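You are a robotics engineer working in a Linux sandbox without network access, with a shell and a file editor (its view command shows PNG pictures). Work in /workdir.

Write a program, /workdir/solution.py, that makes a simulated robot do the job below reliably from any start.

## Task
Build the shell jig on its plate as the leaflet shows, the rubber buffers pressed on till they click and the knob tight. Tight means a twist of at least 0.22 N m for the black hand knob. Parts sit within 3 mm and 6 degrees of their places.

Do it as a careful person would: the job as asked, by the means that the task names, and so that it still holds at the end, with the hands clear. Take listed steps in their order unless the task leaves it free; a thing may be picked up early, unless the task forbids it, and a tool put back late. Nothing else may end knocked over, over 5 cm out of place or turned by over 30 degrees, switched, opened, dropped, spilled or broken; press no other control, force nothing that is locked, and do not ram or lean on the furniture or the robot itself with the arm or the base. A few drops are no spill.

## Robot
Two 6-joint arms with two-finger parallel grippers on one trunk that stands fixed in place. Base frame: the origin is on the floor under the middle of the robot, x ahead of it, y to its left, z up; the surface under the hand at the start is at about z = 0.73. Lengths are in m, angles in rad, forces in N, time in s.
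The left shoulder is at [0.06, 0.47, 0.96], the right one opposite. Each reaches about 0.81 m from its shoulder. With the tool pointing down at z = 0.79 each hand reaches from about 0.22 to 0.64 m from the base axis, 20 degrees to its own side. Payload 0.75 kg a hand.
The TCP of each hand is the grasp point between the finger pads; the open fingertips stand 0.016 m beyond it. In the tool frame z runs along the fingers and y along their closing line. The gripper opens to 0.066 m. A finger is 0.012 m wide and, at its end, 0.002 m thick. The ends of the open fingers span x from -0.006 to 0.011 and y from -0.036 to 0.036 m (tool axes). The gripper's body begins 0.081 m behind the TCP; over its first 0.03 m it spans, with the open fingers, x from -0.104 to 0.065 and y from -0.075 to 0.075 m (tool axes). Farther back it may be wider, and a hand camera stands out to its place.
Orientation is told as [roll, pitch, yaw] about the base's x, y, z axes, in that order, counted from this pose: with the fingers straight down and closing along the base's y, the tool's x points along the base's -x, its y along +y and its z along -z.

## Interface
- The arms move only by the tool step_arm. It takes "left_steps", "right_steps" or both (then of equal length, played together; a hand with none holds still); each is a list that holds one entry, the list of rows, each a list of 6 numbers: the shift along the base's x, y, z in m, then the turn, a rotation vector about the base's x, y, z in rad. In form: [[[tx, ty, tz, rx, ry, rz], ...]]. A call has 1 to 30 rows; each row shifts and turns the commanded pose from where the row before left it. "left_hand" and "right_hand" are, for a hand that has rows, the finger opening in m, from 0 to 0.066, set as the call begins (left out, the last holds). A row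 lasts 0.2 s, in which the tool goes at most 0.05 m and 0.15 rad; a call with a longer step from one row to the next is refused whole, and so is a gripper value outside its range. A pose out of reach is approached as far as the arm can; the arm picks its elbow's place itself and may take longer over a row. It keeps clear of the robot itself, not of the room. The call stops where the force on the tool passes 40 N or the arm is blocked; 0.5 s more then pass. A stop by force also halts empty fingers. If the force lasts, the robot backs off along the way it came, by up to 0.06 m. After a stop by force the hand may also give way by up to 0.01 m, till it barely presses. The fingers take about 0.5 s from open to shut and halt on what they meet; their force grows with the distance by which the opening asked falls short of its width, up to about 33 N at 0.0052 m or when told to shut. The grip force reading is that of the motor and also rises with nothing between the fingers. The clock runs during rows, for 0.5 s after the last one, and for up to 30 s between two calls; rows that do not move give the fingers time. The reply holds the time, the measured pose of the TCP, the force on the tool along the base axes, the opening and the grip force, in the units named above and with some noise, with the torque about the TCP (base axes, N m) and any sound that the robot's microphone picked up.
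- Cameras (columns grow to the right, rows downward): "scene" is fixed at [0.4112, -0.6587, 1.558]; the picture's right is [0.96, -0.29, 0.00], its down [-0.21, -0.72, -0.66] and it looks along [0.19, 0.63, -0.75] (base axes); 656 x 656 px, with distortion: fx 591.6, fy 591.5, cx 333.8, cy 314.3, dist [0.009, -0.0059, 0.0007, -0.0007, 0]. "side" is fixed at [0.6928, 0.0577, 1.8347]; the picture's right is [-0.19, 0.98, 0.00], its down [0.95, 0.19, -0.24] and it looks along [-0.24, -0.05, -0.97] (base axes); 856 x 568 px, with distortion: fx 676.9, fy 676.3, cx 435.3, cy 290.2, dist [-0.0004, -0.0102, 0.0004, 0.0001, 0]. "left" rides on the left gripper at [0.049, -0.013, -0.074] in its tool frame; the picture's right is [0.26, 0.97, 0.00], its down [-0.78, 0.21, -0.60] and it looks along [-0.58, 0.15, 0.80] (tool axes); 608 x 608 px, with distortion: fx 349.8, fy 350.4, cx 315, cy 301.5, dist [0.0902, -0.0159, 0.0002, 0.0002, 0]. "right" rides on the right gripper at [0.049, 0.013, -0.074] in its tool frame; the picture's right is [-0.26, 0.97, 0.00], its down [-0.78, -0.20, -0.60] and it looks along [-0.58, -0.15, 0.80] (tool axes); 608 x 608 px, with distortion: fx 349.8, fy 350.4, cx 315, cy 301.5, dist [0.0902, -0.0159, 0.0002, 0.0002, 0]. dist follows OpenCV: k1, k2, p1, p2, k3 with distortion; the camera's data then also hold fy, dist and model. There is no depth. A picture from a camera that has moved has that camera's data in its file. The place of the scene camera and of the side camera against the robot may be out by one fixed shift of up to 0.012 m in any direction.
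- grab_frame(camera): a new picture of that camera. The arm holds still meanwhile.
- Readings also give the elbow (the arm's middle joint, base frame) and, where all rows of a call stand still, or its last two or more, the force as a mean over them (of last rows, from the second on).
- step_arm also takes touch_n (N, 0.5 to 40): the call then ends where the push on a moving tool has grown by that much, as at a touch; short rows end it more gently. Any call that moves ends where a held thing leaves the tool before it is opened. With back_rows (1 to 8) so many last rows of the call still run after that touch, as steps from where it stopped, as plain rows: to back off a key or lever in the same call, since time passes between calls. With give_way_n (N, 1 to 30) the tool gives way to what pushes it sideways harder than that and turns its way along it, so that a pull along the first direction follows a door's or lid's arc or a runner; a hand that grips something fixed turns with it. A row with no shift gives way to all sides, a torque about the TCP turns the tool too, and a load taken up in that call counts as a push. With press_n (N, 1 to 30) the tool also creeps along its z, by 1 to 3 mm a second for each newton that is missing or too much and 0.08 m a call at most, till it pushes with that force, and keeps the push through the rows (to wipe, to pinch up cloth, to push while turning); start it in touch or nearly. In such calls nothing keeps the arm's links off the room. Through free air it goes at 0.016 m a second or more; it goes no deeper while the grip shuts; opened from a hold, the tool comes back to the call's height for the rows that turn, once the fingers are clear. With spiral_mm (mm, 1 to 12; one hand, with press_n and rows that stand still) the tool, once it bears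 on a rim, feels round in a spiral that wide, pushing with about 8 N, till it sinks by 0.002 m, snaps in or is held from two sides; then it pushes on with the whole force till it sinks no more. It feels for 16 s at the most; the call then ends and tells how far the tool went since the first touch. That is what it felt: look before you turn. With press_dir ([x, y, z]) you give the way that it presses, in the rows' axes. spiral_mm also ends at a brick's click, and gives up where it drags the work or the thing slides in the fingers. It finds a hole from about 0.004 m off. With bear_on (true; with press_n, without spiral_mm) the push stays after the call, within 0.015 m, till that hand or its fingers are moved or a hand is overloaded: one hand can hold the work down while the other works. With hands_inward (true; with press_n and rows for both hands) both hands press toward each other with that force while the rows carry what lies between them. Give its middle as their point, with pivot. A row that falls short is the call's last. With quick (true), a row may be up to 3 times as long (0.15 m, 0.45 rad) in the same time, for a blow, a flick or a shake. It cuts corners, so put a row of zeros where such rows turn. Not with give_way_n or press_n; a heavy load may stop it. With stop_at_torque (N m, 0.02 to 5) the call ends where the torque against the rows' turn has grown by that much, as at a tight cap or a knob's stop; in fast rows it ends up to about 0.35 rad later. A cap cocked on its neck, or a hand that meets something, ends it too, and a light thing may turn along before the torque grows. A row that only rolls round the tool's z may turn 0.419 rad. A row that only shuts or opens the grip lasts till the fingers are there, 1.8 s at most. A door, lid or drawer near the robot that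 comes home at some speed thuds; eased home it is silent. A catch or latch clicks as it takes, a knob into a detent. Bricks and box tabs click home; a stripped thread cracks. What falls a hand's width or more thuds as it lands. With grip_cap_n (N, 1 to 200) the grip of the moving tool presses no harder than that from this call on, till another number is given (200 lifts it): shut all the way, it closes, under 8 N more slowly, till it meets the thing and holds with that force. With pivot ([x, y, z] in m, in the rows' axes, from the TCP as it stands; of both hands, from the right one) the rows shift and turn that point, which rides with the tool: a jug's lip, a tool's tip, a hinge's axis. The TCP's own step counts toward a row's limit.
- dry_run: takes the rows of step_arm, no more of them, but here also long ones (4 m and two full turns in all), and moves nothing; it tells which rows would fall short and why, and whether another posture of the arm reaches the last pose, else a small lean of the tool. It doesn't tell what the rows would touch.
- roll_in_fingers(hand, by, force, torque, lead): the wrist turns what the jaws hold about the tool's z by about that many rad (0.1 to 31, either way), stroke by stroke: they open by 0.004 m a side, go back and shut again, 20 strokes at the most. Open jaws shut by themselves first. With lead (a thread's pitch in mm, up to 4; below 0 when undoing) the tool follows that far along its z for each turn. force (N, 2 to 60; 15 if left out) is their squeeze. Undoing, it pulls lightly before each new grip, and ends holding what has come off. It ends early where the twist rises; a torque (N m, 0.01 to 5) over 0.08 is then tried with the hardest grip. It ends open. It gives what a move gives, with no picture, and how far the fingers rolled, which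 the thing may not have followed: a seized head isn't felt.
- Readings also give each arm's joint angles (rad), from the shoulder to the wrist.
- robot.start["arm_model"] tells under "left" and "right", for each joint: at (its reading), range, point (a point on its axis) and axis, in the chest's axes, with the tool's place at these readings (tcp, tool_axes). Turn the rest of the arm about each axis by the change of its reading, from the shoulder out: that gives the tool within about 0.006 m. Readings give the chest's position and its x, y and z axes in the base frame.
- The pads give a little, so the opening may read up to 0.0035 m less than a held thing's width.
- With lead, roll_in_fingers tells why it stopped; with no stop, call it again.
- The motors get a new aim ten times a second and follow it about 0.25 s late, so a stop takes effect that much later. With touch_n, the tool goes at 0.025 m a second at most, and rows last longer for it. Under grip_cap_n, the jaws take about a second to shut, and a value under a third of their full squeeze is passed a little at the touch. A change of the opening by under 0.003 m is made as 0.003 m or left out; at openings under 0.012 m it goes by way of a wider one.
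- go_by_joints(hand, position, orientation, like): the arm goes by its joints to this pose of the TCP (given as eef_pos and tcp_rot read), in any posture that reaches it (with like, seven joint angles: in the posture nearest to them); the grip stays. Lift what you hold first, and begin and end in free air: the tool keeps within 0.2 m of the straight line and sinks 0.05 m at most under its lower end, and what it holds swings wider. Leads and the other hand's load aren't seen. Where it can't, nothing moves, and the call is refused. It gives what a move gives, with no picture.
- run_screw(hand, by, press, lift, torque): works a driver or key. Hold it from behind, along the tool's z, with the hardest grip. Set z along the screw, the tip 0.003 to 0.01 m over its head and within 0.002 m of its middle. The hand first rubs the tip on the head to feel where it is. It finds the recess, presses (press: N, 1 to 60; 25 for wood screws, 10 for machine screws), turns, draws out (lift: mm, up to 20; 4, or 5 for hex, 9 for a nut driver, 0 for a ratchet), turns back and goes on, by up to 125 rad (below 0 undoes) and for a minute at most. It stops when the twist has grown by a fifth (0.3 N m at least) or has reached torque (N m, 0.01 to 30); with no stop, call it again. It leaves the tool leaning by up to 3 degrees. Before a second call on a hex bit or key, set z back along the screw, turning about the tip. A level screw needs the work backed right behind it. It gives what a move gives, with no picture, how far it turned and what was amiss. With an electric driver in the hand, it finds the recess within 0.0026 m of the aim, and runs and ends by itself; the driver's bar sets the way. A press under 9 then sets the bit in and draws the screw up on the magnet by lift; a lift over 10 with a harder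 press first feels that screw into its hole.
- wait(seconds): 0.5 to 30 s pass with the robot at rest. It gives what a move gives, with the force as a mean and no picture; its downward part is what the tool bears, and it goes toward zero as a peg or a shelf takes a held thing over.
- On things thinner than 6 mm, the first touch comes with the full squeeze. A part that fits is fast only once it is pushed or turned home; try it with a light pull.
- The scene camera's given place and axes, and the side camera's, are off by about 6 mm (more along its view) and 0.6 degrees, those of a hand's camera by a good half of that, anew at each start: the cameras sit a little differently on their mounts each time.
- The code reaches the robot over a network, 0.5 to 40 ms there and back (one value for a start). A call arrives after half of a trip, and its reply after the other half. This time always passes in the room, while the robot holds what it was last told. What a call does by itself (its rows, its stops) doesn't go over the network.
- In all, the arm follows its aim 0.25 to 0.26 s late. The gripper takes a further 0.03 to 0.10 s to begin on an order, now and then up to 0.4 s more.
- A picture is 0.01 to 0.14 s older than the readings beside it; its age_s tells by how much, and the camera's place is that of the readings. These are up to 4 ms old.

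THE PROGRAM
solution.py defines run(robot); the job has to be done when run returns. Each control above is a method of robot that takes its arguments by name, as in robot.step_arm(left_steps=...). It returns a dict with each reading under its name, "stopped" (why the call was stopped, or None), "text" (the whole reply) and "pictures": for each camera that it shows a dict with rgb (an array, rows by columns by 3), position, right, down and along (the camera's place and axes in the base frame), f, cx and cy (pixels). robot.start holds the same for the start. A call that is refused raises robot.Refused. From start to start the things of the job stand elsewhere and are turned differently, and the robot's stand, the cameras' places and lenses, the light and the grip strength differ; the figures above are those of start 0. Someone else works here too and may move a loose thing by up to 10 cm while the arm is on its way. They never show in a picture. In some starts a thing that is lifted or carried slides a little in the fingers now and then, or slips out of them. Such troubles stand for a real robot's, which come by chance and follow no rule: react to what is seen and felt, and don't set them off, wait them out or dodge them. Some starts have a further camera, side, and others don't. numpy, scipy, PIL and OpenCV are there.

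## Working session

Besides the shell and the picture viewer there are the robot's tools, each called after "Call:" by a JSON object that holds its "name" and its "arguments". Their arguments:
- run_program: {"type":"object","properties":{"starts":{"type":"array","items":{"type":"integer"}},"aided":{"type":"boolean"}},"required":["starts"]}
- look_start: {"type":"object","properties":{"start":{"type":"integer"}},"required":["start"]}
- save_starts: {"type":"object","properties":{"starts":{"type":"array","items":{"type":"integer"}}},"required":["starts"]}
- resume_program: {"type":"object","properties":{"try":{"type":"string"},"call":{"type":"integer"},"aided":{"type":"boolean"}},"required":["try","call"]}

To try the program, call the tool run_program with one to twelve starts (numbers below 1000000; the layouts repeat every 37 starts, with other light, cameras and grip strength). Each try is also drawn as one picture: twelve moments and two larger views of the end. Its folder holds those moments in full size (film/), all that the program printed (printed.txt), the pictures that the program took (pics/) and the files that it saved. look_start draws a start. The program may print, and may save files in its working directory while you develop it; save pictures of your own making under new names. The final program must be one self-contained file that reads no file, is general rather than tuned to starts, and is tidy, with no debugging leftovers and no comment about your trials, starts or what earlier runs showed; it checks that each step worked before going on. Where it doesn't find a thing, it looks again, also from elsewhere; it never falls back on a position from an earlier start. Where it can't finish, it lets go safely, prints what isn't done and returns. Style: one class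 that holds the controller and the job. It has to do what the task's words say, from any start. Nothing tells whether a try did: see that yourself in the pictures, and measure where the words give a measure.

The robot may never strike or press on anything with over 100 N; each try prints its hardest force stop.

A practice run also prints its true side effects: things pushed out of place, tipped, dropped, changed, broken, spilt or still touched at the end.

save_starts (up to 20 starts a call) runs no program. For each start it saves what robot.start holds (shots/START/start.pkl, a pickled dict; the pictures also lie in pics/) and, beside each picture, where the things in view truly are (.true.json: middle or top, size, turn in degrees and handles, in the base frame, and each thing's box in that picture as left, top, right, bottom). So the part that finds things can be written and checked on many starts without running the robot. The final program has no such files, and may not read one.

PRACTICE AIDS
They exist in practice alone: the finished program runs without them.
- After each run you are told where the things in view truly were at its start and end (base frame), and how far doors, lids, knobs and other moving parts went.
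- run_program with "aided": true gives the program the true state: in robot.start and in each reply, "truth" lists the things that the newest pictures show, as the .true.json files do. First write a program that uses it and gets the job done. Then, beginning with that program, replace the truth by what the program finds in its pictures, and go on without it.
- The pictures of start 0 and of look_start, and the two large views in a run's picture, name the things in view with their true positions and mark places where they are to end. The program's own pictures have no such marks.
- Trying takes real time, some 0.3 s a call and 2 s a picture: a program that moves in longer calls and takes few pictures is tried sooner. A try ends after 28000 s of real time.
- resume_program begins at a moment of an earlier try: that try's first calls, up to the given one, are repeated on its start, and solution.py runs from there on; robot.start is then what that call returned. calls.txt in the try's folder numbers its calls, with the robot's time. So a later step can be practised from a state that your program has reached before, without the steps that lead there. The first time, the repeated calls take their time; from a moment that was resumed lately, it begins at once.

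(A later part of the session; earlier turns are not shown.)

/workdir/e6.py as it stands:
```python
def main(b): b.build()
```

```bash
cd /workdir && ./build.py e6.py && cat lg.sh
```

```text
1944 lines
#!/bin/bash
# lg.sh run start [tail n]
grep -v '^  File\|^    [a-z~^]\|^Traceback\|^               ' $(ls -d runs/$1_start$2)/log.txt | cut -c1-${W:-190} | tail -${3:-30}
```

Call:
{"name": "run_program", "arguments": {"starts": [154,168,169,148,149,157,160,163,150,175,182,167], "aided": true}}

```text
start 154: the program ran to its end; ended at 2027 s after 566 calls; force stops 0; side effects: none; picture: runs/026_start154/film.png
truly, at the start (base frame, m): long rib middle [0.51, 0.418, 0.812], turned 0.0 degrees; long rib middle [0.51, 0.375, 0.812], turned 0.0 degrees; low cross rib middle [0.51, 0.332, 0.8], turned 0.0 degrees; tall cross rib middle [0.51, 0.289, 0.809], turned 0.0 degrees; low cross rib middle [0.51, 0.246, 0.8], turned 0.0 degrees; stop post middle [0.35, -0.166, 0.762], turned -108.0 degrees; heel pin middle [0.627, -0.369, 0.761], turned -58.0 degrees; brass sleeve middle [0.373, 0.034, 0.751], turned 19.0 degrees; clamp strap middle [0.482, -0.349, 0.748], turned -155.0 degrees; rubber buffer middle [0.362, -0.104, 0.75], turned 44.0 degrees; rubber buffer middle [0.344, -0.304, 0.75], turned -160.0 degrees; rubber buffer middle [0.559, -0.374, 0.75], turned -30.0 degrees; rubber buffer middle [0.386, -0.225, 0.75], turned 58.0 degrees; rubber buffer middle [0.386, -0.37, 0.75], turned 172.0 degrees; rubber buffer middle [0.441, -0.225, 0.75], turned 58.0 degrees; black hand knob middle [0.49, -0.271, 0.754], turned -91.0 degrees
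truly, at the end (base frame, m): long rib middle [0.496, 0.031, 0.817], turned -90.0 degrees; long rib middle [0.544, 0.03, 0.817], turned -90.0 degrees; low cross rib middle [0.52, 0.092, 0.815], turned -1.0 degrees; tall cross rib middle [0.521, 0.031, 0.824], turned -1.0 degrees; low cross rib middle [0.521, -0.031, 0.815], turned 0.0 degrees; stop post middle [0.52, 0.178, 0.767], turned -140.0 degrees; heel pin middle [0.52, -0.156, 0.766], turned -17.0 degrees; brass sleeve middle [0.521, -0.128, 0.766], turned 12.0 degrees; clamp strap middle [0.521, -0.131, 0.781], turned -91.0 degrees; rubber buffer middle [0.577, -0.032, 0.838], turned 77.0 degrees; rubber buffer middle [0.465, -0.031, 0.838], turned 13.0 degrees; rubber buffer middle [0.464, 0.093, 0.838], turned -75.0 degrees; rubber buffer middle [0.577, 0.03, 0.861], turned -77.0 degrees; rubber buffer middle [0.465, 0.031, 0.861], turned -4.0 degrees; rubber buffer middle [0.576, 0.092, 0.838], turned 149.0 degrees; black hand knob middle [0.52, -0.128, 0.799], turned -21.0 degrees
Trouble: the fingers did not close on the knob
The jig is built and its knob is tight.
real 3367 s, of it robot 2454 s, calls 566, pictures 86, sim 2026 s

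start 168: the program ran to its end; ended at 2098 s after 514 calls; force stops 1, the hardest at 40 N; side effects: none; picture: runs/026_start168/film.png
truly, at the start (base frame, m): long rib middle [0.41, 0.418, 0.812], turned 0.0 degrees; long rib middle [0.41, 0.375, 0.812], turned 0.0 degrees; low cross rib middle [0.41, 0.332, 0.8], turned 0.0 degrees; tall cross rib middle [0.41, 0.289, 0.809], turned 0.0 degrees; low cross rib middle [0.41, 0.246, 0.8], turned 0.0 degrees; stop post middle [0.483, -0.36, 0.762], turned 102.0 degrees; heel pin middle [0.497, -0.24, 0.761], turned 116.0 degrees; brass sleeve middle [0.488, -0.276, 0.751], turned -53.0 degrees; clamp strap middle [0.28, -0.273, 0.748], turned -90.0 degrees; rubber buffer middle [0.548, 0.061, 0.75], turned 127.0 degrees; rubber buffer middle [0.427, -0.276, 0.75], turned 26.0 degrees; rubber buffer middle [0.312, -0.361, 0.75], turned 175.0 degrees; rubber buffer middle [0.494, -0.314, 0.75], turned -77.0 degrees; rubber buffer middle [0.28, -0.21, 0.75], turned 17.0 degrees; rubber buffer middle [0.36, -0.368, 0.75], turned -67.0 degrees; black hand knob middle [0.282, -0.022, 0.754], turned -62.0 degrees
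truly, at the end (base frame, m): long rib middle [0.397, 0.03, 0.817], turned 90.0 degrees; long rib middle [0.445, 0.029, 0.817], turned 90.0 degrees; low cross rib middle [0.421, 0.092, 0.815], turned 178.0 degrees; tall cross rib middle [0.421, 0.03, 0.824], turned 179.0 degrees; low cross rib middle [0.421, -0.032, 0.815], turned 179.0 degrees; stop post middle [0.483, -0.36, 0.762], turned 102.0 degrees; heel pin middle [0.497, -0.24, 0.761], turned 116.0 degrees; brass sleeve middle [0.488, -0.276, 0.751], turned -53.0 degrees; clamp strap middle [0.28, -0.274, 0.748], turned -90.0 degrees; rubber buffer middle [0.558, 0.062, 0.75], turned 129.0 degrees; rubber buffer middle [0.477, -0.033, 0.838], turned 110.0 degrees; rubber buffer middle [0.293, -0.096, 0.75], turned -145.0 degrees; rubber buffer middle [0.494, -0.314, 0.75], turned -77.0 degrees; rubber buffer middle [0.293, 0.068, 0.75], turned 155.0 degrees; rubber buffer middle [0.282, 0.141, 0.75], turned 101.0 degrees; black hand knob middle [0.282, -0.022, 0.754], turned -62.0 degrees
Trouble: no buffer is to be found
Trouble: no buffer is to be found
Trouble: the left arm was stopped: stopped in row 7 (left hand): the force on the tool passed its limit at 40 N (the readings are from after the stop); the commanded pose is now the measured one
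Trouble: the left hand does not come to its place
Trouble: the left hand does not come to its place
Trouble: the left hand does not come to its place
Trouble: there is no way to get at the buffer
Trouble: the left hand does not come to its place
Gave up: the left hand does not come to its place
Not done: buffer, buffer, buffer, buffer, buffer, post, sleeve, pin, strap, knob
real 3335 s, of it robot 2112 s, calls 514, pictures 104, sim 2098 s

start 169: the program did not end by itself; ended at 62 s after 19 calls; force stops 0; side effects: none; picture: runs/026_start169/film.png
truly, at the start (base frame, m): long rib middle [0.51, 0.418, 0.812], turned 0.0 degrees; long rib middle [0.51, 0.375, 0.812], turned 0.0 degrees; low cross rib middle [0.51, 0.332, 0.8], turned 0.0 degrees; tall cross rib middle [0.51, 0.289, 0.809], turned 0.0 degrees; low cross rib middle [0.51, 0.246, 0.8], turned 0.0 degrees; stop post middle [0.453, -0.292, 0.762], turned 158.0 degrees; heel pin middle [0.56, -0.343, 0.761], turned -39.0 degrees; brass sleeve middle [0.596, -0.217, 0.751], turned 166.0 degrees; clamp strap middle [0.387, -0.2, 0.748], turned 97.0 degrees; rubber buffer middle [0.342, -0.101, 0.75], turned 22.0 degrees; rubber buffer middle [0.486, -0.352, 0.75], turned -122.0 degrees; rubber buffer middle [0.401, -0.331, 0.75], turned -167.0 degrees; rubber buffer middle [0.352, -0.279, 0.75], turned 123.0 degrees; rubber buffer middle [0.634, -0.37, 0.75], turned 85.0 degrees; rubber buffer middle [0.442, -0.367, 0.75], turned -40.0 degrees; black hand knob middle [0.387, -0.126, 0.754], turned -1.0 degrees
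truly, at the end (base frame, m): long rib middle [0.51, 0.418, 0.812], turned 0.0 degrees; long rib middle [0.51, 0.375, 0.812], turned 0.0 degrees; low cross rib middle [0.51, 0.332, 0.8], turned 0.0 degrees; tall cross rib middle [0.51, 0.289, 0.809], turned 0.0 degrees; low cross rib middle [0.51, 0.246, 0.8], turned 0.0 degrees; stop post middle [0.453, -0.292, 0.762], turned 158.0 degrees; heel pin middle [0.56, -0.343, 0.761], turned -39.0 degrees; brass sleeve middle [0.596, -0.217, 0.751], turned 166.0 degrees; clamp strap middle [0.387, -0.2, 0.748], turned 97.0 degrees; rubber buffer middle [0.342, -0.101, 0.75], turned 22.0 degrees; rubber buffer middle [0.486, -0.352, 0.75], turned -122.0 degrees; rubber buffer middle [0.401, -0.331, 0.75], turned -167.0 degrees; rubber buffer middle [0.352, -0.279, 0.75], turned 123.0 degrees; rubber buffer middle [0.634, -0.37, 0.75], turned 85.0 degrees; rubber buffer middle [0.442, -0.367, 0.75], turned -40.0 degrees; black hand knob middle [0.387, -0.126, 0.754], turned -1.0 degrees

start 148: the program did not end by itself; ended at 46 s after 13 calls; force stops 0; side effects: none; picture: runs/026_start148/film.png
truly, at the start (base frame, m): long rib middle [0.51, 0.418, 0.812], turned 0.0 degrees; long rib middle [0.51, 0.375, 0.812], turned 0.0 degrees; low cross rib middle [0.51, 0.332, 0.8], turned 0.0 degrees; tall cross rib middle [0.51, 0.289, 0.809], turned 0.0 degrees; low cross rib middle [0.51, 0.246, 0.8], turned 0.0 degrees; stop post middle [0.359, -0.191, 0.762], turned -10.0 degrees; heel pin middle [0.369, -0.122, 0.761], turned -128.0 degrees; brass sleeve middle [0.445, -0.306, 0.751], turned 33.0 degrees; clamp strap middle [0.369, -0.006, 0.748], turned 98.0 degrees; rubber buffer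 middle [0.521, -0.394, 0.74], turned 179.0 degrees; rubber buffer middle [0.356, -0.341, 0.75], turned -5.0 degrees; rubber buffer middle [0.401, -0.386, 0.74], turned 180.0 degrees; rubber buffer middle [0.554, -0.294, 0.75], turned 164.0 degrees; rubber buffer middle [0.4, -0.274, 0.75], turned 18.0 degrees; rubber buffer middle [0.596, -0.305, 0.752], turned -67.0 degrees; black hand knob middle [0.571, -0.218, 0.754], turned 136.0 degrees
truly, at the end (base frame, m): long rib middle [0.51, 0.418, 0.812], turned 0.0 degrees; long rib middle [0.51, 0.375, 0.812], turned 0.0 degrees; low cross rib middle [0.51, 0.332, 0.8], turned 0.0 degrees; tall cross rib middle [0.51, 0.289, 0.809], turned 0.0 degrees; low cross rib middle [0.51, 0.246, 0.8], turned 0.0 degrees; stop post middle [0.359, -0.191, 0.762], turned -10.0 degrees; heel pin middle [0.369, -0.122, 0.761], turned -128.0 degrees; brass sleeve middle [0.445, -0.306, 0.751], turned 33.0 degrees; clamp strap middle [0.369, -0.006, 0.748], turned 98.0 degrees; rubber buffer middle [0.521, -0.394, 0.74], turned 179.0 degrees; rubber buffer middle [0.356, -0.341, 0.75], turned -5.0 degrees; rubber buffer middle [0.401, -0.386, 0.74], turned 180.0 degrees; rubber buffer middle [0.554, -0.294, 0.75], turned 164.0 degrees; rubber buffer middle [0.4, -0.274, 0.75], turned 18.0 degrees; rubber buffer middle [0.596, -0.305, 0.752], turned -67.0 degrees; black hand knob middle [0.571, -0.218, 0.754], turned 136.0 degrees

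start 149: the program ran to its end; ended at 1116 s after 346 calls; force stops 0; side effects: none; picture: runs/026_start149/film.png
truly, at the start (base frame, m): long rib middle [0.46, 0.418, 0.812], turned 0.0 degrees; long rib middle [0.46, 0.375, 0.812], turned 0.0 degrees; low cross rib middle [0.46, 0.332, 0.8], turned 0.0 degrees; tall cross rib middle [0.46, 0.289, 0.809], turned 0.0 degrees; low cross rib middle [0.46, 0.246, 0.8], turned 0.0 degrees; stop post middle [0.595, -0.02, 0.762], turned -17.0 degrees; heel pin middle [0.593, -0.168, 0.761], turned 39.0 degrees; brass sleeve middle [0.405, -0.352, 0.751], turned 179.0 degrees; clamp strap middle [0.312, -0.298, 0.748], turned 57.0 degrees; rubber buffer middle [0.465, -0.243, 0.75], turned -171.0 degrees; rubber buffer middle [0.56, -0.362, 0.75], turned 34.0 degrees; rubber buffer middle [0.544, -0.27, 0.75], turned 17.0 degrees; rubber buffer middle [0.375, -0.312, 0.75], turned 160.0 degrees; rubber buffer middle [0.314, -0.145, 0.75], turned -145.0 degrees; rubber buffer middle [0.356, -0.415, 0.738], turned 158.0 degrees; black hand knob middle [0.452, -0.389, 0.743], turned 39.0 degrees
truly, at the end (base frame, m): long rib middle [0.446, 0.03, 0.817], turned 90.0 degrees; long rib middle [0.494, 0.03, 0.817], turned 90.0 degrees; low cross rib middle [0.47, 0.092, 0.815], turned 180.0 degrees; tall cross rib middle [0.47, 0.03, 0.824], turned -180.0 degrees; low cross rib middle [0.471, -0.032, 0.815], turned 0.0 degrees; stop post middle [0.331, 0.001, 0.762], turned 56.0 degrees; heel pin middle [0.593, -0.168, 0.761], turned 39.0 degrees; brass sleeve middle [0.405, -0.352, 0.751], turned 179.0 degrees; clamp strap middle [0.312, -0.298, 0.748], turned 57.0 degrees; rubber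 buffer middle [0.526, 0.092, 0.838], turned -61.0 degrees; rubber buffer middle [0.526, 0.031, 0.861], turned -27.0 degrees; rubber buffer middle [0.527, -0.032, 0.838], turned 10.0 degrees; rubber buffer middle [0.414, 0.03, 0.861], turned -26.0 degrees; rubber buffer middle [0.415, -0.032, 0.838], turned -178.0 degrees; rubber buffer middle [0.356, -0.415, 0.738], turned 158.0 degrees; black hand knob middle [0.452, -0.389, 0.743], turned 39.0 degrees
Trouble: there is no way to get at the buffer
Trouble: there is no way to get at the buffer
Trouble: there is no way to get at the buffer
Trouble: there is no way to get at the buffer
Trouble: there is no way to get at the buffer
Trouble: there is no way to get at the buffer
Gave up: there is no way to get at the buffer
Not done: buffer, post, sleeve, pin, strap, knob
real 2254 s, of it robot 1219 s, calls 346, pictures 65, sim 1116 s

start 157: the program ran to its end; ended at 872 s after 273 calls; force stops 0; side effects: none; picture: runs/026_start157/film.png
truly, at the start (base frame, m): long rib middle [0.51, 0.418, 0.812], turned 0.0 degrees; long rib middle [0.51, 0.375, 0.812], turned 0.0 degrees; low cross rib middle [0.51, 0.332, 0.8], turned 0.0 degrees; tall cross rib middle [0.51, 0.289, 0.809], turned 0.0 degrees; low cross rib middle [0.51, 0.246, 0.8], turned 0.0 degrees; stop post middle [0.643, -0.413, 0.74], turned 0.0 degrees; heel pin middle [0.363, -0.349, 0.761], turned -97.0 degrees; brass sleeve middle [0.383, -0.19, 0.751], turned 105.0 degrees; clamp strap middle [0.357, -0.08, 0.748], turned -103.0 degrees; rubber buffer middle [0.565, -0.225, 0.75], turned -90.0 degrees; rubber buffer middle [0.312, -0.265, 0.738], turned -72.0 degrees; rubber buffer middle [0.482, -0.214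, 0.75], turned 32.0 degrees; rubber buffer middle [0.314, -0.01, 0.738], turned -82.0 degrees; rubber buffer middle [0.548, -0.291, 0.75], turned 59.0 degrees; rubber buffer middle [0.563, -0.339, 0.75], turned -151.0 degrees; black hand knob middle [0.438, -0.28, 0.754], turned -54.0 degrees
truly, at the end (base frame, m): long rib middle [0.496, 0.03, 0.817], turned -90.0 degrees; long rib middle [0.544, 0.03, 0.817], turned -90.0 degrees; low cross rib middle [0.52, 0.092, 0.816], turned -1.0 degrees; tall cross rib middle [0.52, 0.03, 0.824], turned 0.0 degrees; low cross rib middle [0.521, -0.032, 0.816], turned 0.0 degrees; stop post middle [0.643, -0.413, 0.74], turned 0.0 degrees; heel pin middle [0.363, -0.349, 0.761], turned -97.0 degrees; brass sleeve middle [0.383, -0.19, 0.751], turned 105.0 degrees; clamp strap middle [0.357, -0.08, 0.748], turned -103.0 degrees; rubber buffer middle [0.565, -0.225, 0.75], turned -90.0 degrees; rubber buffer middle [0.312, -0.265, 0.738], turned -72.0 degrees; rubber buffer middle [0.482, -0.214, 0.75], turned 32.0 degrees; rubber buffer middle [0.314, -0.01, 0.738], turned -82.0 degrees; rubber buffer middle [0.548, -0.291, 0.75], turned 59.0 degrees; rubber buffer middle [0.563, -0.339, 0.75], turned -151.0 degrees; black hand knob middle [0.438, -0.28, 0.754], turned -54.0 degrees
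Trouble: no buffer is to be found
Trouble: no buffer is to be found
Trouble: no buffer is to be found
Trouble: no buffer is to be found
Trouble: no buffer is to be found
Gave up: no buffer is to be found
Not done: buffer, buffer, buffer, buffer, buffer, buffer, post, sleeve, pin, strap, knob
real 1868 s, of it robot 899 s, calls 273, pictures 91, sim 872 s

start 160: the program ran to its end; ended at 2286 s after 658 calls; force stops 1, the hardest at 40 N; side effects: none; picture: runs/026_start160/film.png
truly, at the start (base frame, m): long rib middle [0.51, 0.418, 0.812], turned 0.0 degrees; long rib middle [0.51, 0.375, 0.812], turned 0.0 degrees; low cross rib middle [0.51, 0.332, 0.8], turned 0.0 degrees; tall cross rib middle [0.51, 0.289, 0.809], turned 0.0 degrees; low cross rib middle [0.51, 0.246, 0.8], turned 0.0 degrees; stop post middle [0.528, -0.244, 0.762], turned 38.0 degrees; heel pin middle [0.593, -0.382, 0.749], turned -113.0 degrees; brass sleeve middle [0.393, -0.322, 0.751], turned -23.0 degrees; clamp strap middle [0.444, -0.386, 0.745], turned -130.0 degrees; rubber buffer middle [0.565, -0.225, 0.75], turned -90.0 degrees; rubber buffer middle [0.389, -0.274, 0.75], turned -169.0 degrees; rubber buffer middle [0.371, -0.373, 0.75], turned 13.0 degrees; rubber buffer middle [0.374, -0.132, 0.75], turned 102.0 degrees; rubber buffer middle [0.432, -0.267, 0.75], turned 25.0 degrees; rubber buffer middle [0.569, -0.309, 0.75], turned 49.0 degrees; black hand knob middle [0.531, -0.388, 0.743], turned 2.0 degrees
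truly, at the end (base frame, m): long rib middle [0.497, 0.031, 0.817], turned -90.0 degrees; long rib middle [0.545, 0.031, 0.817], turned -90.0 degrees; low cross rib middle [0.52, 0.093, 0.815], turned 0.0 degrees; tall cross rib middle [0.521, 0.031, 0.824], turned 0.0 degrees; low cross rib middle [0.522, -0.031, 0.815], turned 1.0 degrees; stop post middle [0.521, 0.179, 0.767], turned 87.0 degrees; heel pin middle [0.521, -0.155, 0.766], turned -63.0 degrees; brass sleeve middle [0.521, -0.128, 0.766], turned -152.0 degrees; clamp strap middle [0.521, -0.13, 0.781], turned -91.0 degrees; rubber buffer middle [0.578, -0.031, 0.838], turned -151.0 degrees; rubber buffer middle [0.465, 0.031, 0.861], turned 8.0 degrees; rubber buffer middle [0.464, 0.093, 0.838], turned -160.0 degrees; rubber buffer middle [0.577, 0.032, 0.861], turned -46.0 degrees; rubber buffer middle [0.576, 0.094, 0.838], turned 0.0 degrees; rubber buffer middle [0.466, -0.032, 0.838], turned 56.0 degrees; black hand knob middle [0.521, -0.127, 0.799], turned 120.0 degrees
Trouble: the long rib is no longer where it was
Trouble: the long rib is not to be seen in the hand
Trouble: the right arm was stopped: stopped in row 3 (right hand): the force on the tool passed its limit at 40 N (the readings are from after the stop); the commanded pose is now the measured one
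The jig is built and its knob is tight.
real 3974 s, of it robot 3076 s, calls 658, pictures 92, sim 2286 s

start 163: the program did not end by itself; ended at 61 s after 19 calls; force stops 0; side effects: none; picture: runs/026_start163/film.png
truly, at the start (base frame, m): long rib middle [0.51, 0.418, 0.812], turned 0.0 degrees; long rib middle [0.51, 0.375, 0.812], turned 0.0 degrees; low cross rib middle [0.51, 0.332, 0.8], turned 0.0 degrees; tall cross rib middle [0.51, 0.289, 0.809], turned 0.0 degrees; low cross rib middle [0.51, 0.246, 0.8], turned 0.0 degrees; stop post middle [0.514, -0.355, 0.762], turned 110.0 degrees; heel pin middle [0.551, -0.348, 0.761], turned -146.0 degrees; brass sleeve middle [0.323, -0.358, 0.738], turned -88.0 degrees; clamp strap middle [0.408, -0.273, 0.748], turned -94.0 degrees; rubber buffer middle [0.59, -0.257, 0.75], turned -26.0 degrees; rubber buffer middle [0.613, -0.389, 0.738], turned -115.0 degrees; rubber buffer middle [0.407, -0.203, 0.75], turned 31.0 degrees; rubber buffer middle [0.356, -0.114, 0.75], turned 74.0 degrees; rubber buffer middle [0.472, -0.244, 0.75], turned 6.0 degrees; rubber buffer middle [0.415, -0.395, 0.74], turned -13.0 degrees; black hand knob middle [0.373, -0.034, 0.754], turned 111.0 degrees
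truly, at the end (base frame, m): long rib middle [0.51, 0.418, 0.812], turned 0.0 degrees; long rib middle [0.51, 0.375, 0.812], turned 0.0 degrees; low cross rib middle [0.51, 0.332, 0.8], turned 0.0 degrees; tall cross rib middle [0.51, 0.289, 0.809], turned 0.0 degrees; low cross rib middle [0.51, 0.246, 0.8], turned 0.0 degrees; stop post middle [0.514, -0.355, 0.762], turned 110.0 degrees; heel pin middle [0.551, -0.348, 0.761], turned -146.0 degrees; brass sleeve middle [0.323, -0.358, 0.738], turned -88.0 degrees; clamp strap middle [0.408, -0.273, 0.748], turned -94.0 degrees; rubber buffer middle [0.59, -0.257, 0.75], turned -26.0 degrees; rubber buffer middle [0.613, -0.389, 0.738], turned -115.0 degrees; rubber buffer middle [0.407, -0.203, 0.75], turned 31.0 degrees; rubber buffer middle [0.356, -0.114, 0.75], turned 74.0 degrees; rubber buffer middle [0.472, -0.244, 0.75], turned 6.0 degrees; rubber buffer middle [0.415, -0.395, 0.74], turned -13.0 degrees; black hand knob middle [0.373, -0.034, 0.754], turned 111.0 degrees

start 150: the program ran to its end; ended at 1852 s after 456 calls; force stops 0; side effects: none; picture: runs/026_start150/film.png
truly, at the start (base frame, m): long rib middle [0.51, 0.468, 0.812], turned 0.0 degrees; long rib middle [0.51, 0.425, 0.812], turned 0.0 degrees; low cross rib middle [0.51, 0.382, 0.8], turned 0.0 degrees; tall cross rib middle [0.51, 0.339, 0.809], turned 0.0 degrees; low cross rib middle [0.51, 0.296, 0.8], turned 0.0 degrees; stop post middle [0.642, -0.335, 0.75], turned -169.0 degrees; heel pin middle [0.398, -0.13, 0.761], turned 144.0 degrees; brass sleeve middle [0.382, -0.003, 0.751], turned -132.0 degrees; clamp strap middle [0.375, -0.288, 0.748], turned 98.0 degrees; rubber buffer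 middle [0.452, -0.168, 0.75], turned -112.0 degrees; rubber buffer middle [0.654, 0.081, 0.75], turned -112.0 degrees; rubber buffer middle [0.524, -0.211, 0.75], turned 12.0 degrees; rubber buffer middle [0.347, -0.057, 0.75], turned 13.0 degrees; rubber buffer middle [0.383, -0.096, 0.75], turned -91.0 degrees; rubber buffer middle [0.582, -0.228, 0.75], turned 45.0 degrees; black hand knob middle [0.531, -0.299, 0.754], turned 18.0 degrees
truly, at the end (base frame, m): long rib middle [0.497, 0.079, 0.817], turned -90.0 degrees; long rib middle [0.545, 0.079, 0.817], turned 90.0 degrees; low cross rib middle [0.522, 0.141, 0.816], turned -180.0 degrees; tall cross rib middle [0.521, 0.079, 0.824], turned -180.0 degrees; low cross rib middle [0.521, 0.017, 0.815], turned -1.0 degrees; stop post middle [0.642, -0.335, 0.75], turned -169.0 degrees; heel pin middle [0.398, -0.13, 0.761], turned 144.0 degrees; brass sleeve middle [0.382, -0.003, 0.751], turned -132.0 degrees; clamp strap middle [0.375, -0.288, 0.748], turned 98.0 degrees; rubber buffer middle [0.371, -0.214, 0.75], turned -102.0 degrees; rubber buffer middle [0.654, 0.081, 0.75], turned -112.0 degrees; rubber buffer middle [0.577, 0.079, 0.861], turned 74.0 degrees; rubber buffer middle [0.465, 0.018, 0.838], turned 52.0 degrees; rubber buffer middle [0.466, 0.141, 0.838], turned -31.0 degrees; rubber buffer middle [0.577, 0.017, 0.838], turned 79.0 degrees; black hand knob middle [0.531, -0.299, 0.754], turned 18.0 degrees
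Trouble: no buffer is to be found
Trouble: there is no way to get at the buffer
Trouble: the buffer is no longer where it was
Trouble: the buffer does not go in
Trouble: there is no way to get at the buffer
Trouble: there is no way to get at the buffer
Trouble: there is no way to get at the buffer
Trouble: there is no way to get at the buffer
Trouble: there is no way to get at the buffer
Trouble: there is no way to get at the buffer
Gave up: there is no way to get at the buffer
Not done: buffer, buffer, post, sleeve, pin, strap, knob
real 3131 s, of it robot 2140 s, calls 456, pictures 102, sim 1852 s

start 175: the program ran to its end; ended at 622 s after 110 calls; force stops 4, the hardest at 57 N; side effects: none; picture: runs/026_start175/film.png
truly, at the start (base frame, m): long rib middle [0.51, 0.518, 0.812], turned 0.0 degrees; long rib middle [0.51, 0.475, 0.812], turned 0.0 degrees; low cross rib middle [0.51, 0.432, 0.8], turned 0.0 degrees; tall cross rib middle [0.51, 0.389, 0.809], turned 0.0 degrees; low cross rib middle [0.51, 0.346, 0.8], turned 0.0 degrees; stop post middle [0.344, -0.226, 0.762], turned -23.0 degrees; heel pin middle [0.633, -0.282, 0.749], turned -134.0 degrees; brass sleeve middle [0.65, -0.077, 0.751], turned -102.0 degrees; clamp strap middle [0.456, -0.123, 0.748], turned -55.0 degrees; rubber buffer middle [0.588, -0.303, 0.738], turned -67.0 degrees; rubber buffer middle [0.343, -0.059, 0.75], turned -42.0 degrees; rubber buffer middle [0.387, -0.027, 0.75], turned 117.0 degrees; rubber buffer middle [0.584, -0.137, 0.75], turned 12.0 degrees; rubber buffer middle [0.546, -0.134, 0.75], turned -6.0 degrees; rubber buffer middle [0.367, -0.274, 0.75], turned -25.0 degrees; black hand knob middle [0.362, 0.044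, 0.754], turned -47.0 degrees
truly, at the end (base frame, m): long rib middle [0.496, 0.131, 0.817], turned -90.0 degrees; long rib middle [0.544, 0.13, 0.817], turned -90.0 degrees; low cross rib middle [0.51, 0.432, 0.8], turned 0.0 degrees; tall cross rib middle [0.52, 0.131, 0.825], turned 0.0 degrees; low cross rib middle [0.494, 0.345, 0.8], turned 0.0 degrees; stop post middle [0.344, -0.226, 0.762], turned -23.0 degrees; heel pin middle [0.633, -0.282, 0.749], turned -134.0 degrees; brass sleeve middle [0.65, -0.077, 0.751], turned -102.0 degrees; clamp strap middle [0.456, -0.123, 0.748], turned -55.0 degrees; rubber buffer middle [0.588, -0.303, 0.738], turned -67.0 degrees; rubber buffer middle [0.343, -0.059, 0.75], turned -42.0 degrees; rubber buffer middle [0.387, -0.027, 0.75], turned 117.0 degrees; rubber buffer middle [0.584, -0.137, 0.75], turned 12.0 degrees; rubber buffer middle [0.546, -0.134, 0.75], turned -6.0 degrees; rubber buffer middle [0.367, -0.274, 0.75], turned -25.0 degrees; black hand knob middle [0.362, 0.044, 0.754], turned -47.0 degrees
Trouble: the left arm was stopped: stopped in row 4 (left hand): the held thing left the tool; the commanded pose is now the measured one
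Trouble: the left arm was stopped: stopped in row 11 (left hand): the force on the tool passed its limit at 47 N (the readings are from after the stop); the commanded pose is now the measured one
Trouble: the left arm was stopped: stopped in row 8 (left hand): the force on the tool passed its limit at 57 N (the readings are from after the stop); the commanded pose is now the measured one
Trouble: the left arm was stopped: stopped in row 4 (left hand): the force on the tool passed its limit at 49 N (the readings are from after the stop); the commanded pose is now the measured one
Trouble: the left arm was stopped: stopped in row 7 (left hand): the force on the tool passed its limit at 52 N (the readings are from after the stop); the commanded pose is now the measured one
Gave up: the left arm was stopped: stopped in row 7 (left hand): the force on the tool passed its limit at 52 N (the readings are from after the stop); the commanded pose is now the measured one
Not done: low rib, low rib, buffer, buffer, buffer, buffer, buffer, buffer, post, sleeve, pin, strap, knob
real 1348 s, of it robot 655 s, calls 110, pictures 24, sim 622 s

start 182: the program ran to its end; ended at 4498 s after 1313 calls; force stops 4, the hardest at 48 N; side effects: none; picture: runs/026_start182/film.png
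truly, at the start (base frame, m): long rib middle [0.41, 0.518, 0.812], turned 0.0 degrees; long rib middle [0.41, 0.475, 0.812], turned 0.0 degrees; low cross rib middle [0.41, 0.432, 0.8], turned 0.0 degrees; tall cross rib middle [0.41, 0.389, 0.809], turned 0.0 degrees; low cross rib middle [0.41, 0.346, 0.8], turned 0.0 degrees; stop post middle [0.337, -0.212, 0.762], turned 103.0 degrees; heel pin middle [0.569, 0.082, 0.749], turned -126.0 degrees; brass sleeve middle [0.289, 0.025, 0.751], turned -148.0 degrees; clamp strap middle [0.28, -0.134, 0.748], turned 91.0 degrees; rubber buffer middle [0.261, -0.019, 0.75], turned 138.0 degrees; rubber buffer middle [0.483, -0.294, 0.74], turned 16.0 degrees; rubber buffer middle [0.478, -0.11, 0.75], turned -10.0 degrees; rubber buffer middle [0.447, -0.223, 0.75], turned -72.0 degrees; rubber buffer middle [0.381, -0.143, 0.75], turned -179.0 degrees; rubber buffer middle [0.415, -0.321, 0.74], turned -149.0 degrees; black hand knob middle [0.286, -0.255, 0.754], turned 118.0 degrees
truly, at the end (base frame, m): long rib middle [0.397, 0.131, 0.817], turned -90.0 degrees; long rib middle [0.445, 0.13, 0.817], turned 90.0 degrees; low cross rib middle [0.42, 0.192, 0.815], turned 179.0 degrees; tall cross rib middle [0.421, 0.13, 0.824], turned -1.0 degrees; low cross rib middle [0.421, 0.068, 0.815], turned 179.0 degrees; stop post middle [0.421, 0.278, 0.767], turned 123.0 degrees; heel pin middle [0.42, -0.055, 0.766], turned 83.0 degrees; brass sleeve middle [0.421, -0.027, 0.766], turned -125.0 degrees; clamp strap middle [0.42, -0.031, 0.781], turned -90.0 degrees; rubber buffer middle [0.365, 0.07, 0.838], turned -100.0 degrees; rubber buffer middle [0.477, 0.129, 0.861], turned -34.0 degrees; rubber buffer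 middle [0.477, 0.067, 0.838], turned -35.0 degrees; rubber buffer middle [0.365, 0.132, 0.861], turned -159.0 degrees; rubber buffer middle [0.476, 0.191, 0.838], turned 59.0 degrees; rubber buffer middle [0.365, 0.194, 0.838], turned -47.0 degrees; black hand knob middle [0.428, -0.097, 0.754], turned 157.0 degrees
Trouble: the right hand does not come to its place
Trouble: the right arm was stopped: stopped in row 3 (right hand): the force on the tool passed its limit at 40 N (the readings are from after the stop); the commanded pose is now the measured one
Trouble: there is no way to get at the buffer
Trouble: the right hand does not come to its place
Trouble: the right hand does not come to its place
Trouble: the right arm was stopped: stopped in row 5 (right hand): the held thing left the tool; the commanded pose is now the measured one
Trouble: the right hand does not come to its place
Trouble: the right hand does not come to its place
Trouble: the right hand does not come to its place
Trouble: the right hand does not come to its place
Trouble: the right hand does not come to its place
Trouble: the right arm was stopped: stopped in row 6 (right hand): the force on the tool passed its limit at 48 N (the readings are from after the stop); the commanded pose is now the measured one
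Trouble: no knob is to be found
Trouble: no knob is to be found
Trouble: no knob is to be found
Gave up: no knob is to be found
Not done: knob
real 6609 s, of it robot 4947 s, calls 1313, pictures 253, sim 4498 s

start 167: the program ran to its end; ended at 1680 s after 605 calls; force stops 0; side effects: none; picture: runs/026_start167/film.png
truly, at the start (base frame, m): long rib middle [0.41, 0.518, 0.812], turned 0.0 degrees; long rib middle [0.41, 0.475, 0.812], turned 0.0 degrees; low cross rib middle [0.41, 0.432, 0.8], turned 0.0 degrees; tall cross rib middle [0.41, 0.389, 0.809], turned 0.0 degrees; low cross rib middle [0.41, 0.346, 0.8], turned 0.0 degrees; stop post middle [0.412, -0.12, 0.762], turned 27.0 degrees; heel pin middle [0.304, -0.115, 0.761], turned -172.0 degrees; brass sleeve middle [0.34, -0.232, 0.751], turned 42.0 degrees; clamp strap middle [0.28, -0.173, 0.748], turned -90.0 degrees; rubber buffer middle [0.372, -0.109, 0.75], turned 165.0 degrees; rubber buffer middle [0.372, -0.288, 0.738], turned 136.0 degrees; rubber buffer middle [0.464, -0.256, 0.75], turned -139.0 degrees; rubber buffer middle [0.267, -0.036, 0.75], turned -142.0 degrees; rubber buffer middle [0.32, -0.272, 0.75], turned 7.0 degrees; rubber buffer middle [0.506, -0.261, 0.75], turned 37.0 degrees; black hand knob middle [0.401, -0.223, 0.754], turned 47.0 degrees
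truly, at the end (base frame, m): long rib middle [0.396, 0.13, 0.817], turned -90.0 degrees; long rib middle [0.444, 0.13, 0.817], turned 90.0 degrees; low cross rib middle [0.42, 0.192, 0.815], turned -180.0 degrees; tall cross rib middle [0.42, 0.13, 0.824], turned 0.0 degrees; low cross rib middle [0.421, 0.068, 0.815], turned 179.0 degrees; stop post middle [0.42, 0.278, 0.767], turned -57.0 degrees; heel pin middle [0.42, -0.056, 0.766], turned -169.0 degrees; brass sleeve middle [0.42, -0.028, 0.766], turned -157.0 degrees; clamp strap middle [0.42, -0.031, 0.781], turned -90.0 degrees; rubber buffer middle [0.476, 0.131, 0.861], turned -24.0 degrees; rubber buffer middle [0.476, 0.193, 0.838], turned -16.0 degrees; rubber buffer middle [0.477, 0.068, 0.838], turned -110.0 degrees; rubber buffer middle [0.364, 0.192, 0.838], turned 87.0 degrees; rubber buffer middle [0.364, 0.13, 0.861], turned -31.0 degrees; black hand knob middle [0.42, -0.028, 0.799], turned 158.0 degrees
The jig is built and its knob is tight.
real 3179 s, of it robot 2253 s, calls 605, pictures 85, sim 1680 s
```

```bash
cd /workdir && free -m && nproc && df -h . | tail -1 && for s in 169 148 163; do ls runs/026_start$s | tr '\n' ' '; echo; cat runs/026_start$s/printed.txt | tail -5; tail -3 runs/026_start$s/log.txt; tail -3 runs/026_start$s/calls.txt | cut -c1-200; done; dmesg 2>/dev/null | tail -5; cat /sys/fs/cgroup/memory.max /sys/fs/cgroup/memory.peak /sys/fs/cgroup/memory.events 2>/dev/null
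```

```text
               total        used        free      shared  buff/cache   available
Mem:            3984         358        3492          13         359        3626
Swap:              0           0           0
2
/dev/vda        252G  3.9G   78G   5% /
calls.txt film film.png im000.jpg im001.jpg im002.jpg im003.jpg im004.jpg im005.jpg im006.jpg log.txt pics printed.txt solution.py 
[15 98s] look right im 5 score 0.69 corr [0.2 -1.3 2.3 -0.3 0.7 0.7]
[17 105s] look right im 6 score 0.69 corr [2.9 0.5 2.2 0.2 0.4 -0.5]
[17 106s] seek ['knob', 'buffer', 'post', 'sleeve', 'strap', 'pin']
17 54.0 s grab_frame
18 61.6 s step_arm
19 61.6 s grab_frame
calls.txt film film.png im000.jpg im001.jpg im002.jpg im003.jpg im004.jpg log.txt pics printed.txt solution.py 
[5 68s] look left im 1 score 0.68 corr [-54.6 -2.2 119.8 14.8 6.7 3.0]
[7 77s] look left im 2 score 0.72 corr [-2.2 -1.8 -3.9 -3.0 1.3 -0.5]
[9 224s] look left im 3 score 0.76 corr [-4.4 -1.3 0.5 0.5 -0.7 0.4]
11 37.8 s step_arm
12 45.1 s step_arm
13 45.9 s grab_frame
calls.txt film film.png im000.jpg im001.jpg im002.jpg im003.jpg im004.jpg im005.jpg im006.jpg im007.jpg log.txt pics printed.txt solution.py 
[17 97s] look right im 6 score 0.72 corr [-0.2 -1.2 -2.1 -0.1 -1.5 -0.6]
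[17 98s] seek ['knob', 'buffer', 'post', 'sleeve', 'strap', 'pin']
[19 249s] look right im 7 score 0.66 corr [-1.8 4.8 2.6 5.1 -1.2 -0.2]
17 52.9 s grab_frame
18 60.9 s step_arm
19 61.4 s grab_frame
```

```bash
cd /workdir && for s in 154 160 167; do echo == $s; grep -n 'PLACE\|TROUBLE' runs/026_start$s/log.txt | cut -c1-220; done
```

```text
== 154
27:[31 432s] === PLACE 0 long rib
47:[53 596s] === PLACE 1 long rib
67:[74 741s] === PLACE 2 tall rib
92:[102 920s] === PLACE 3 low rib
117:[129 1139s] === PLACE 4 low rib
142:[154 1349s] === PLACE 5 buffer
162:[178 1482s] === PLACE 6 buffer
183:[204 1633s] === PLACE 7 buffer
205:[233 1797s] === PLACE 8 buffer
230:[267 1980s] === PLACE 9 buffer
255:[304 2161s] === PLACE 10 buffer
296:[354 2368s] === PLACE 11 post
318:[382 2470s] === PLACE 12 sleeve
339:[407 2566s] === PLACE 13 pin
362:[430 2637s] === PLACE 14 strap
383:[450 2723s] === PLACE 15 knob
419:[539 3236s] !!! TROUBLE the fingers did not close on the knob ['fill', 'fill', 'tighten', 'regrip']
421:[542 3240s] === PLACE 15 knob
== 160
25:[25 477s] === PLACE 0 long rib
32:[28 534s] !!! TROUBLE the long rib is no longer where it was ['fill', 'fill', 'bring', 'carry', 'pick', 'pick']
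34:[28 534s] === PLACE 0 long rib
54:[53 715s] === PLACE 1 long rib
65:[63 839s] !!! TROUBLE the long rib is not to be seen in the hand ['fill', 'fill', 'bring', 'insert', 'put', 'hover', 'observe']
74:[77 931s] === PLACE 1 long rib
96:[101 1118s] === PLACE 2 tall rib
120:[125 1309s] === PLACE 3 low rib
145:[149 1485s] === PLACE 4 low rib
170:[178 1683s] === PLACE 5 buffer
201:[208 1854s] === PLACE 6 buffer
227:[246 2026s] === PLACE 7 buffer
267:[297 2312s] === PLACE 8 buffer
299:[345 2514s] === PLACE 9 buffer
319:[371 2627s] === PLACE 10 buffer
359:[425 2863s] === PLACE 11 post
398:[470 3016s] === PLACE 12 sleeve
419:[493 3107s] === PLACE 13 pin
441:[517 3183s] === PLACE 14 strap
463:[538 3249s] === PLACE 15 knob
498:[617 3805s] !!! TROUBLE the right arm was stopped: stopped in row 3 (right hand): the force on the tool passed its limit at 40 N (the readings are from after the stop); the commanded pose is now the measured one ['fi
500:[620 3813s] === PLACE 15 knob
== 167
24:[25 342s] === PLACE 0 long rib
44:[52 518s] === PLACE 1 long rib
62:[71 639s] === PLACE 2 tall rib
86:[95 805s] === PLACE 3 low rib
109:[119 957s] === PLACE 4 low rib
134:[142 1081s] === PLACE 5 buffer
174:[210 1405s] === PLACE 6 buffer
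217:[267 1645s] === PLACE 7 buffer
253:[310 1845s] === PLACE 8 buffer
273:[333 1959s] === PLACE 9 buffer
300:[365 2105s] === PLACE 10 buffer
340:[411 2312s] === PLACE 11 post
363:[440 2414s] === PLACE 12 sleeve
383:[460 2491s] === PLACE 13 pin
406:[490 2572s] === PLACE 14 strap
428:[513 2638s] === PLACE 15 knob
```

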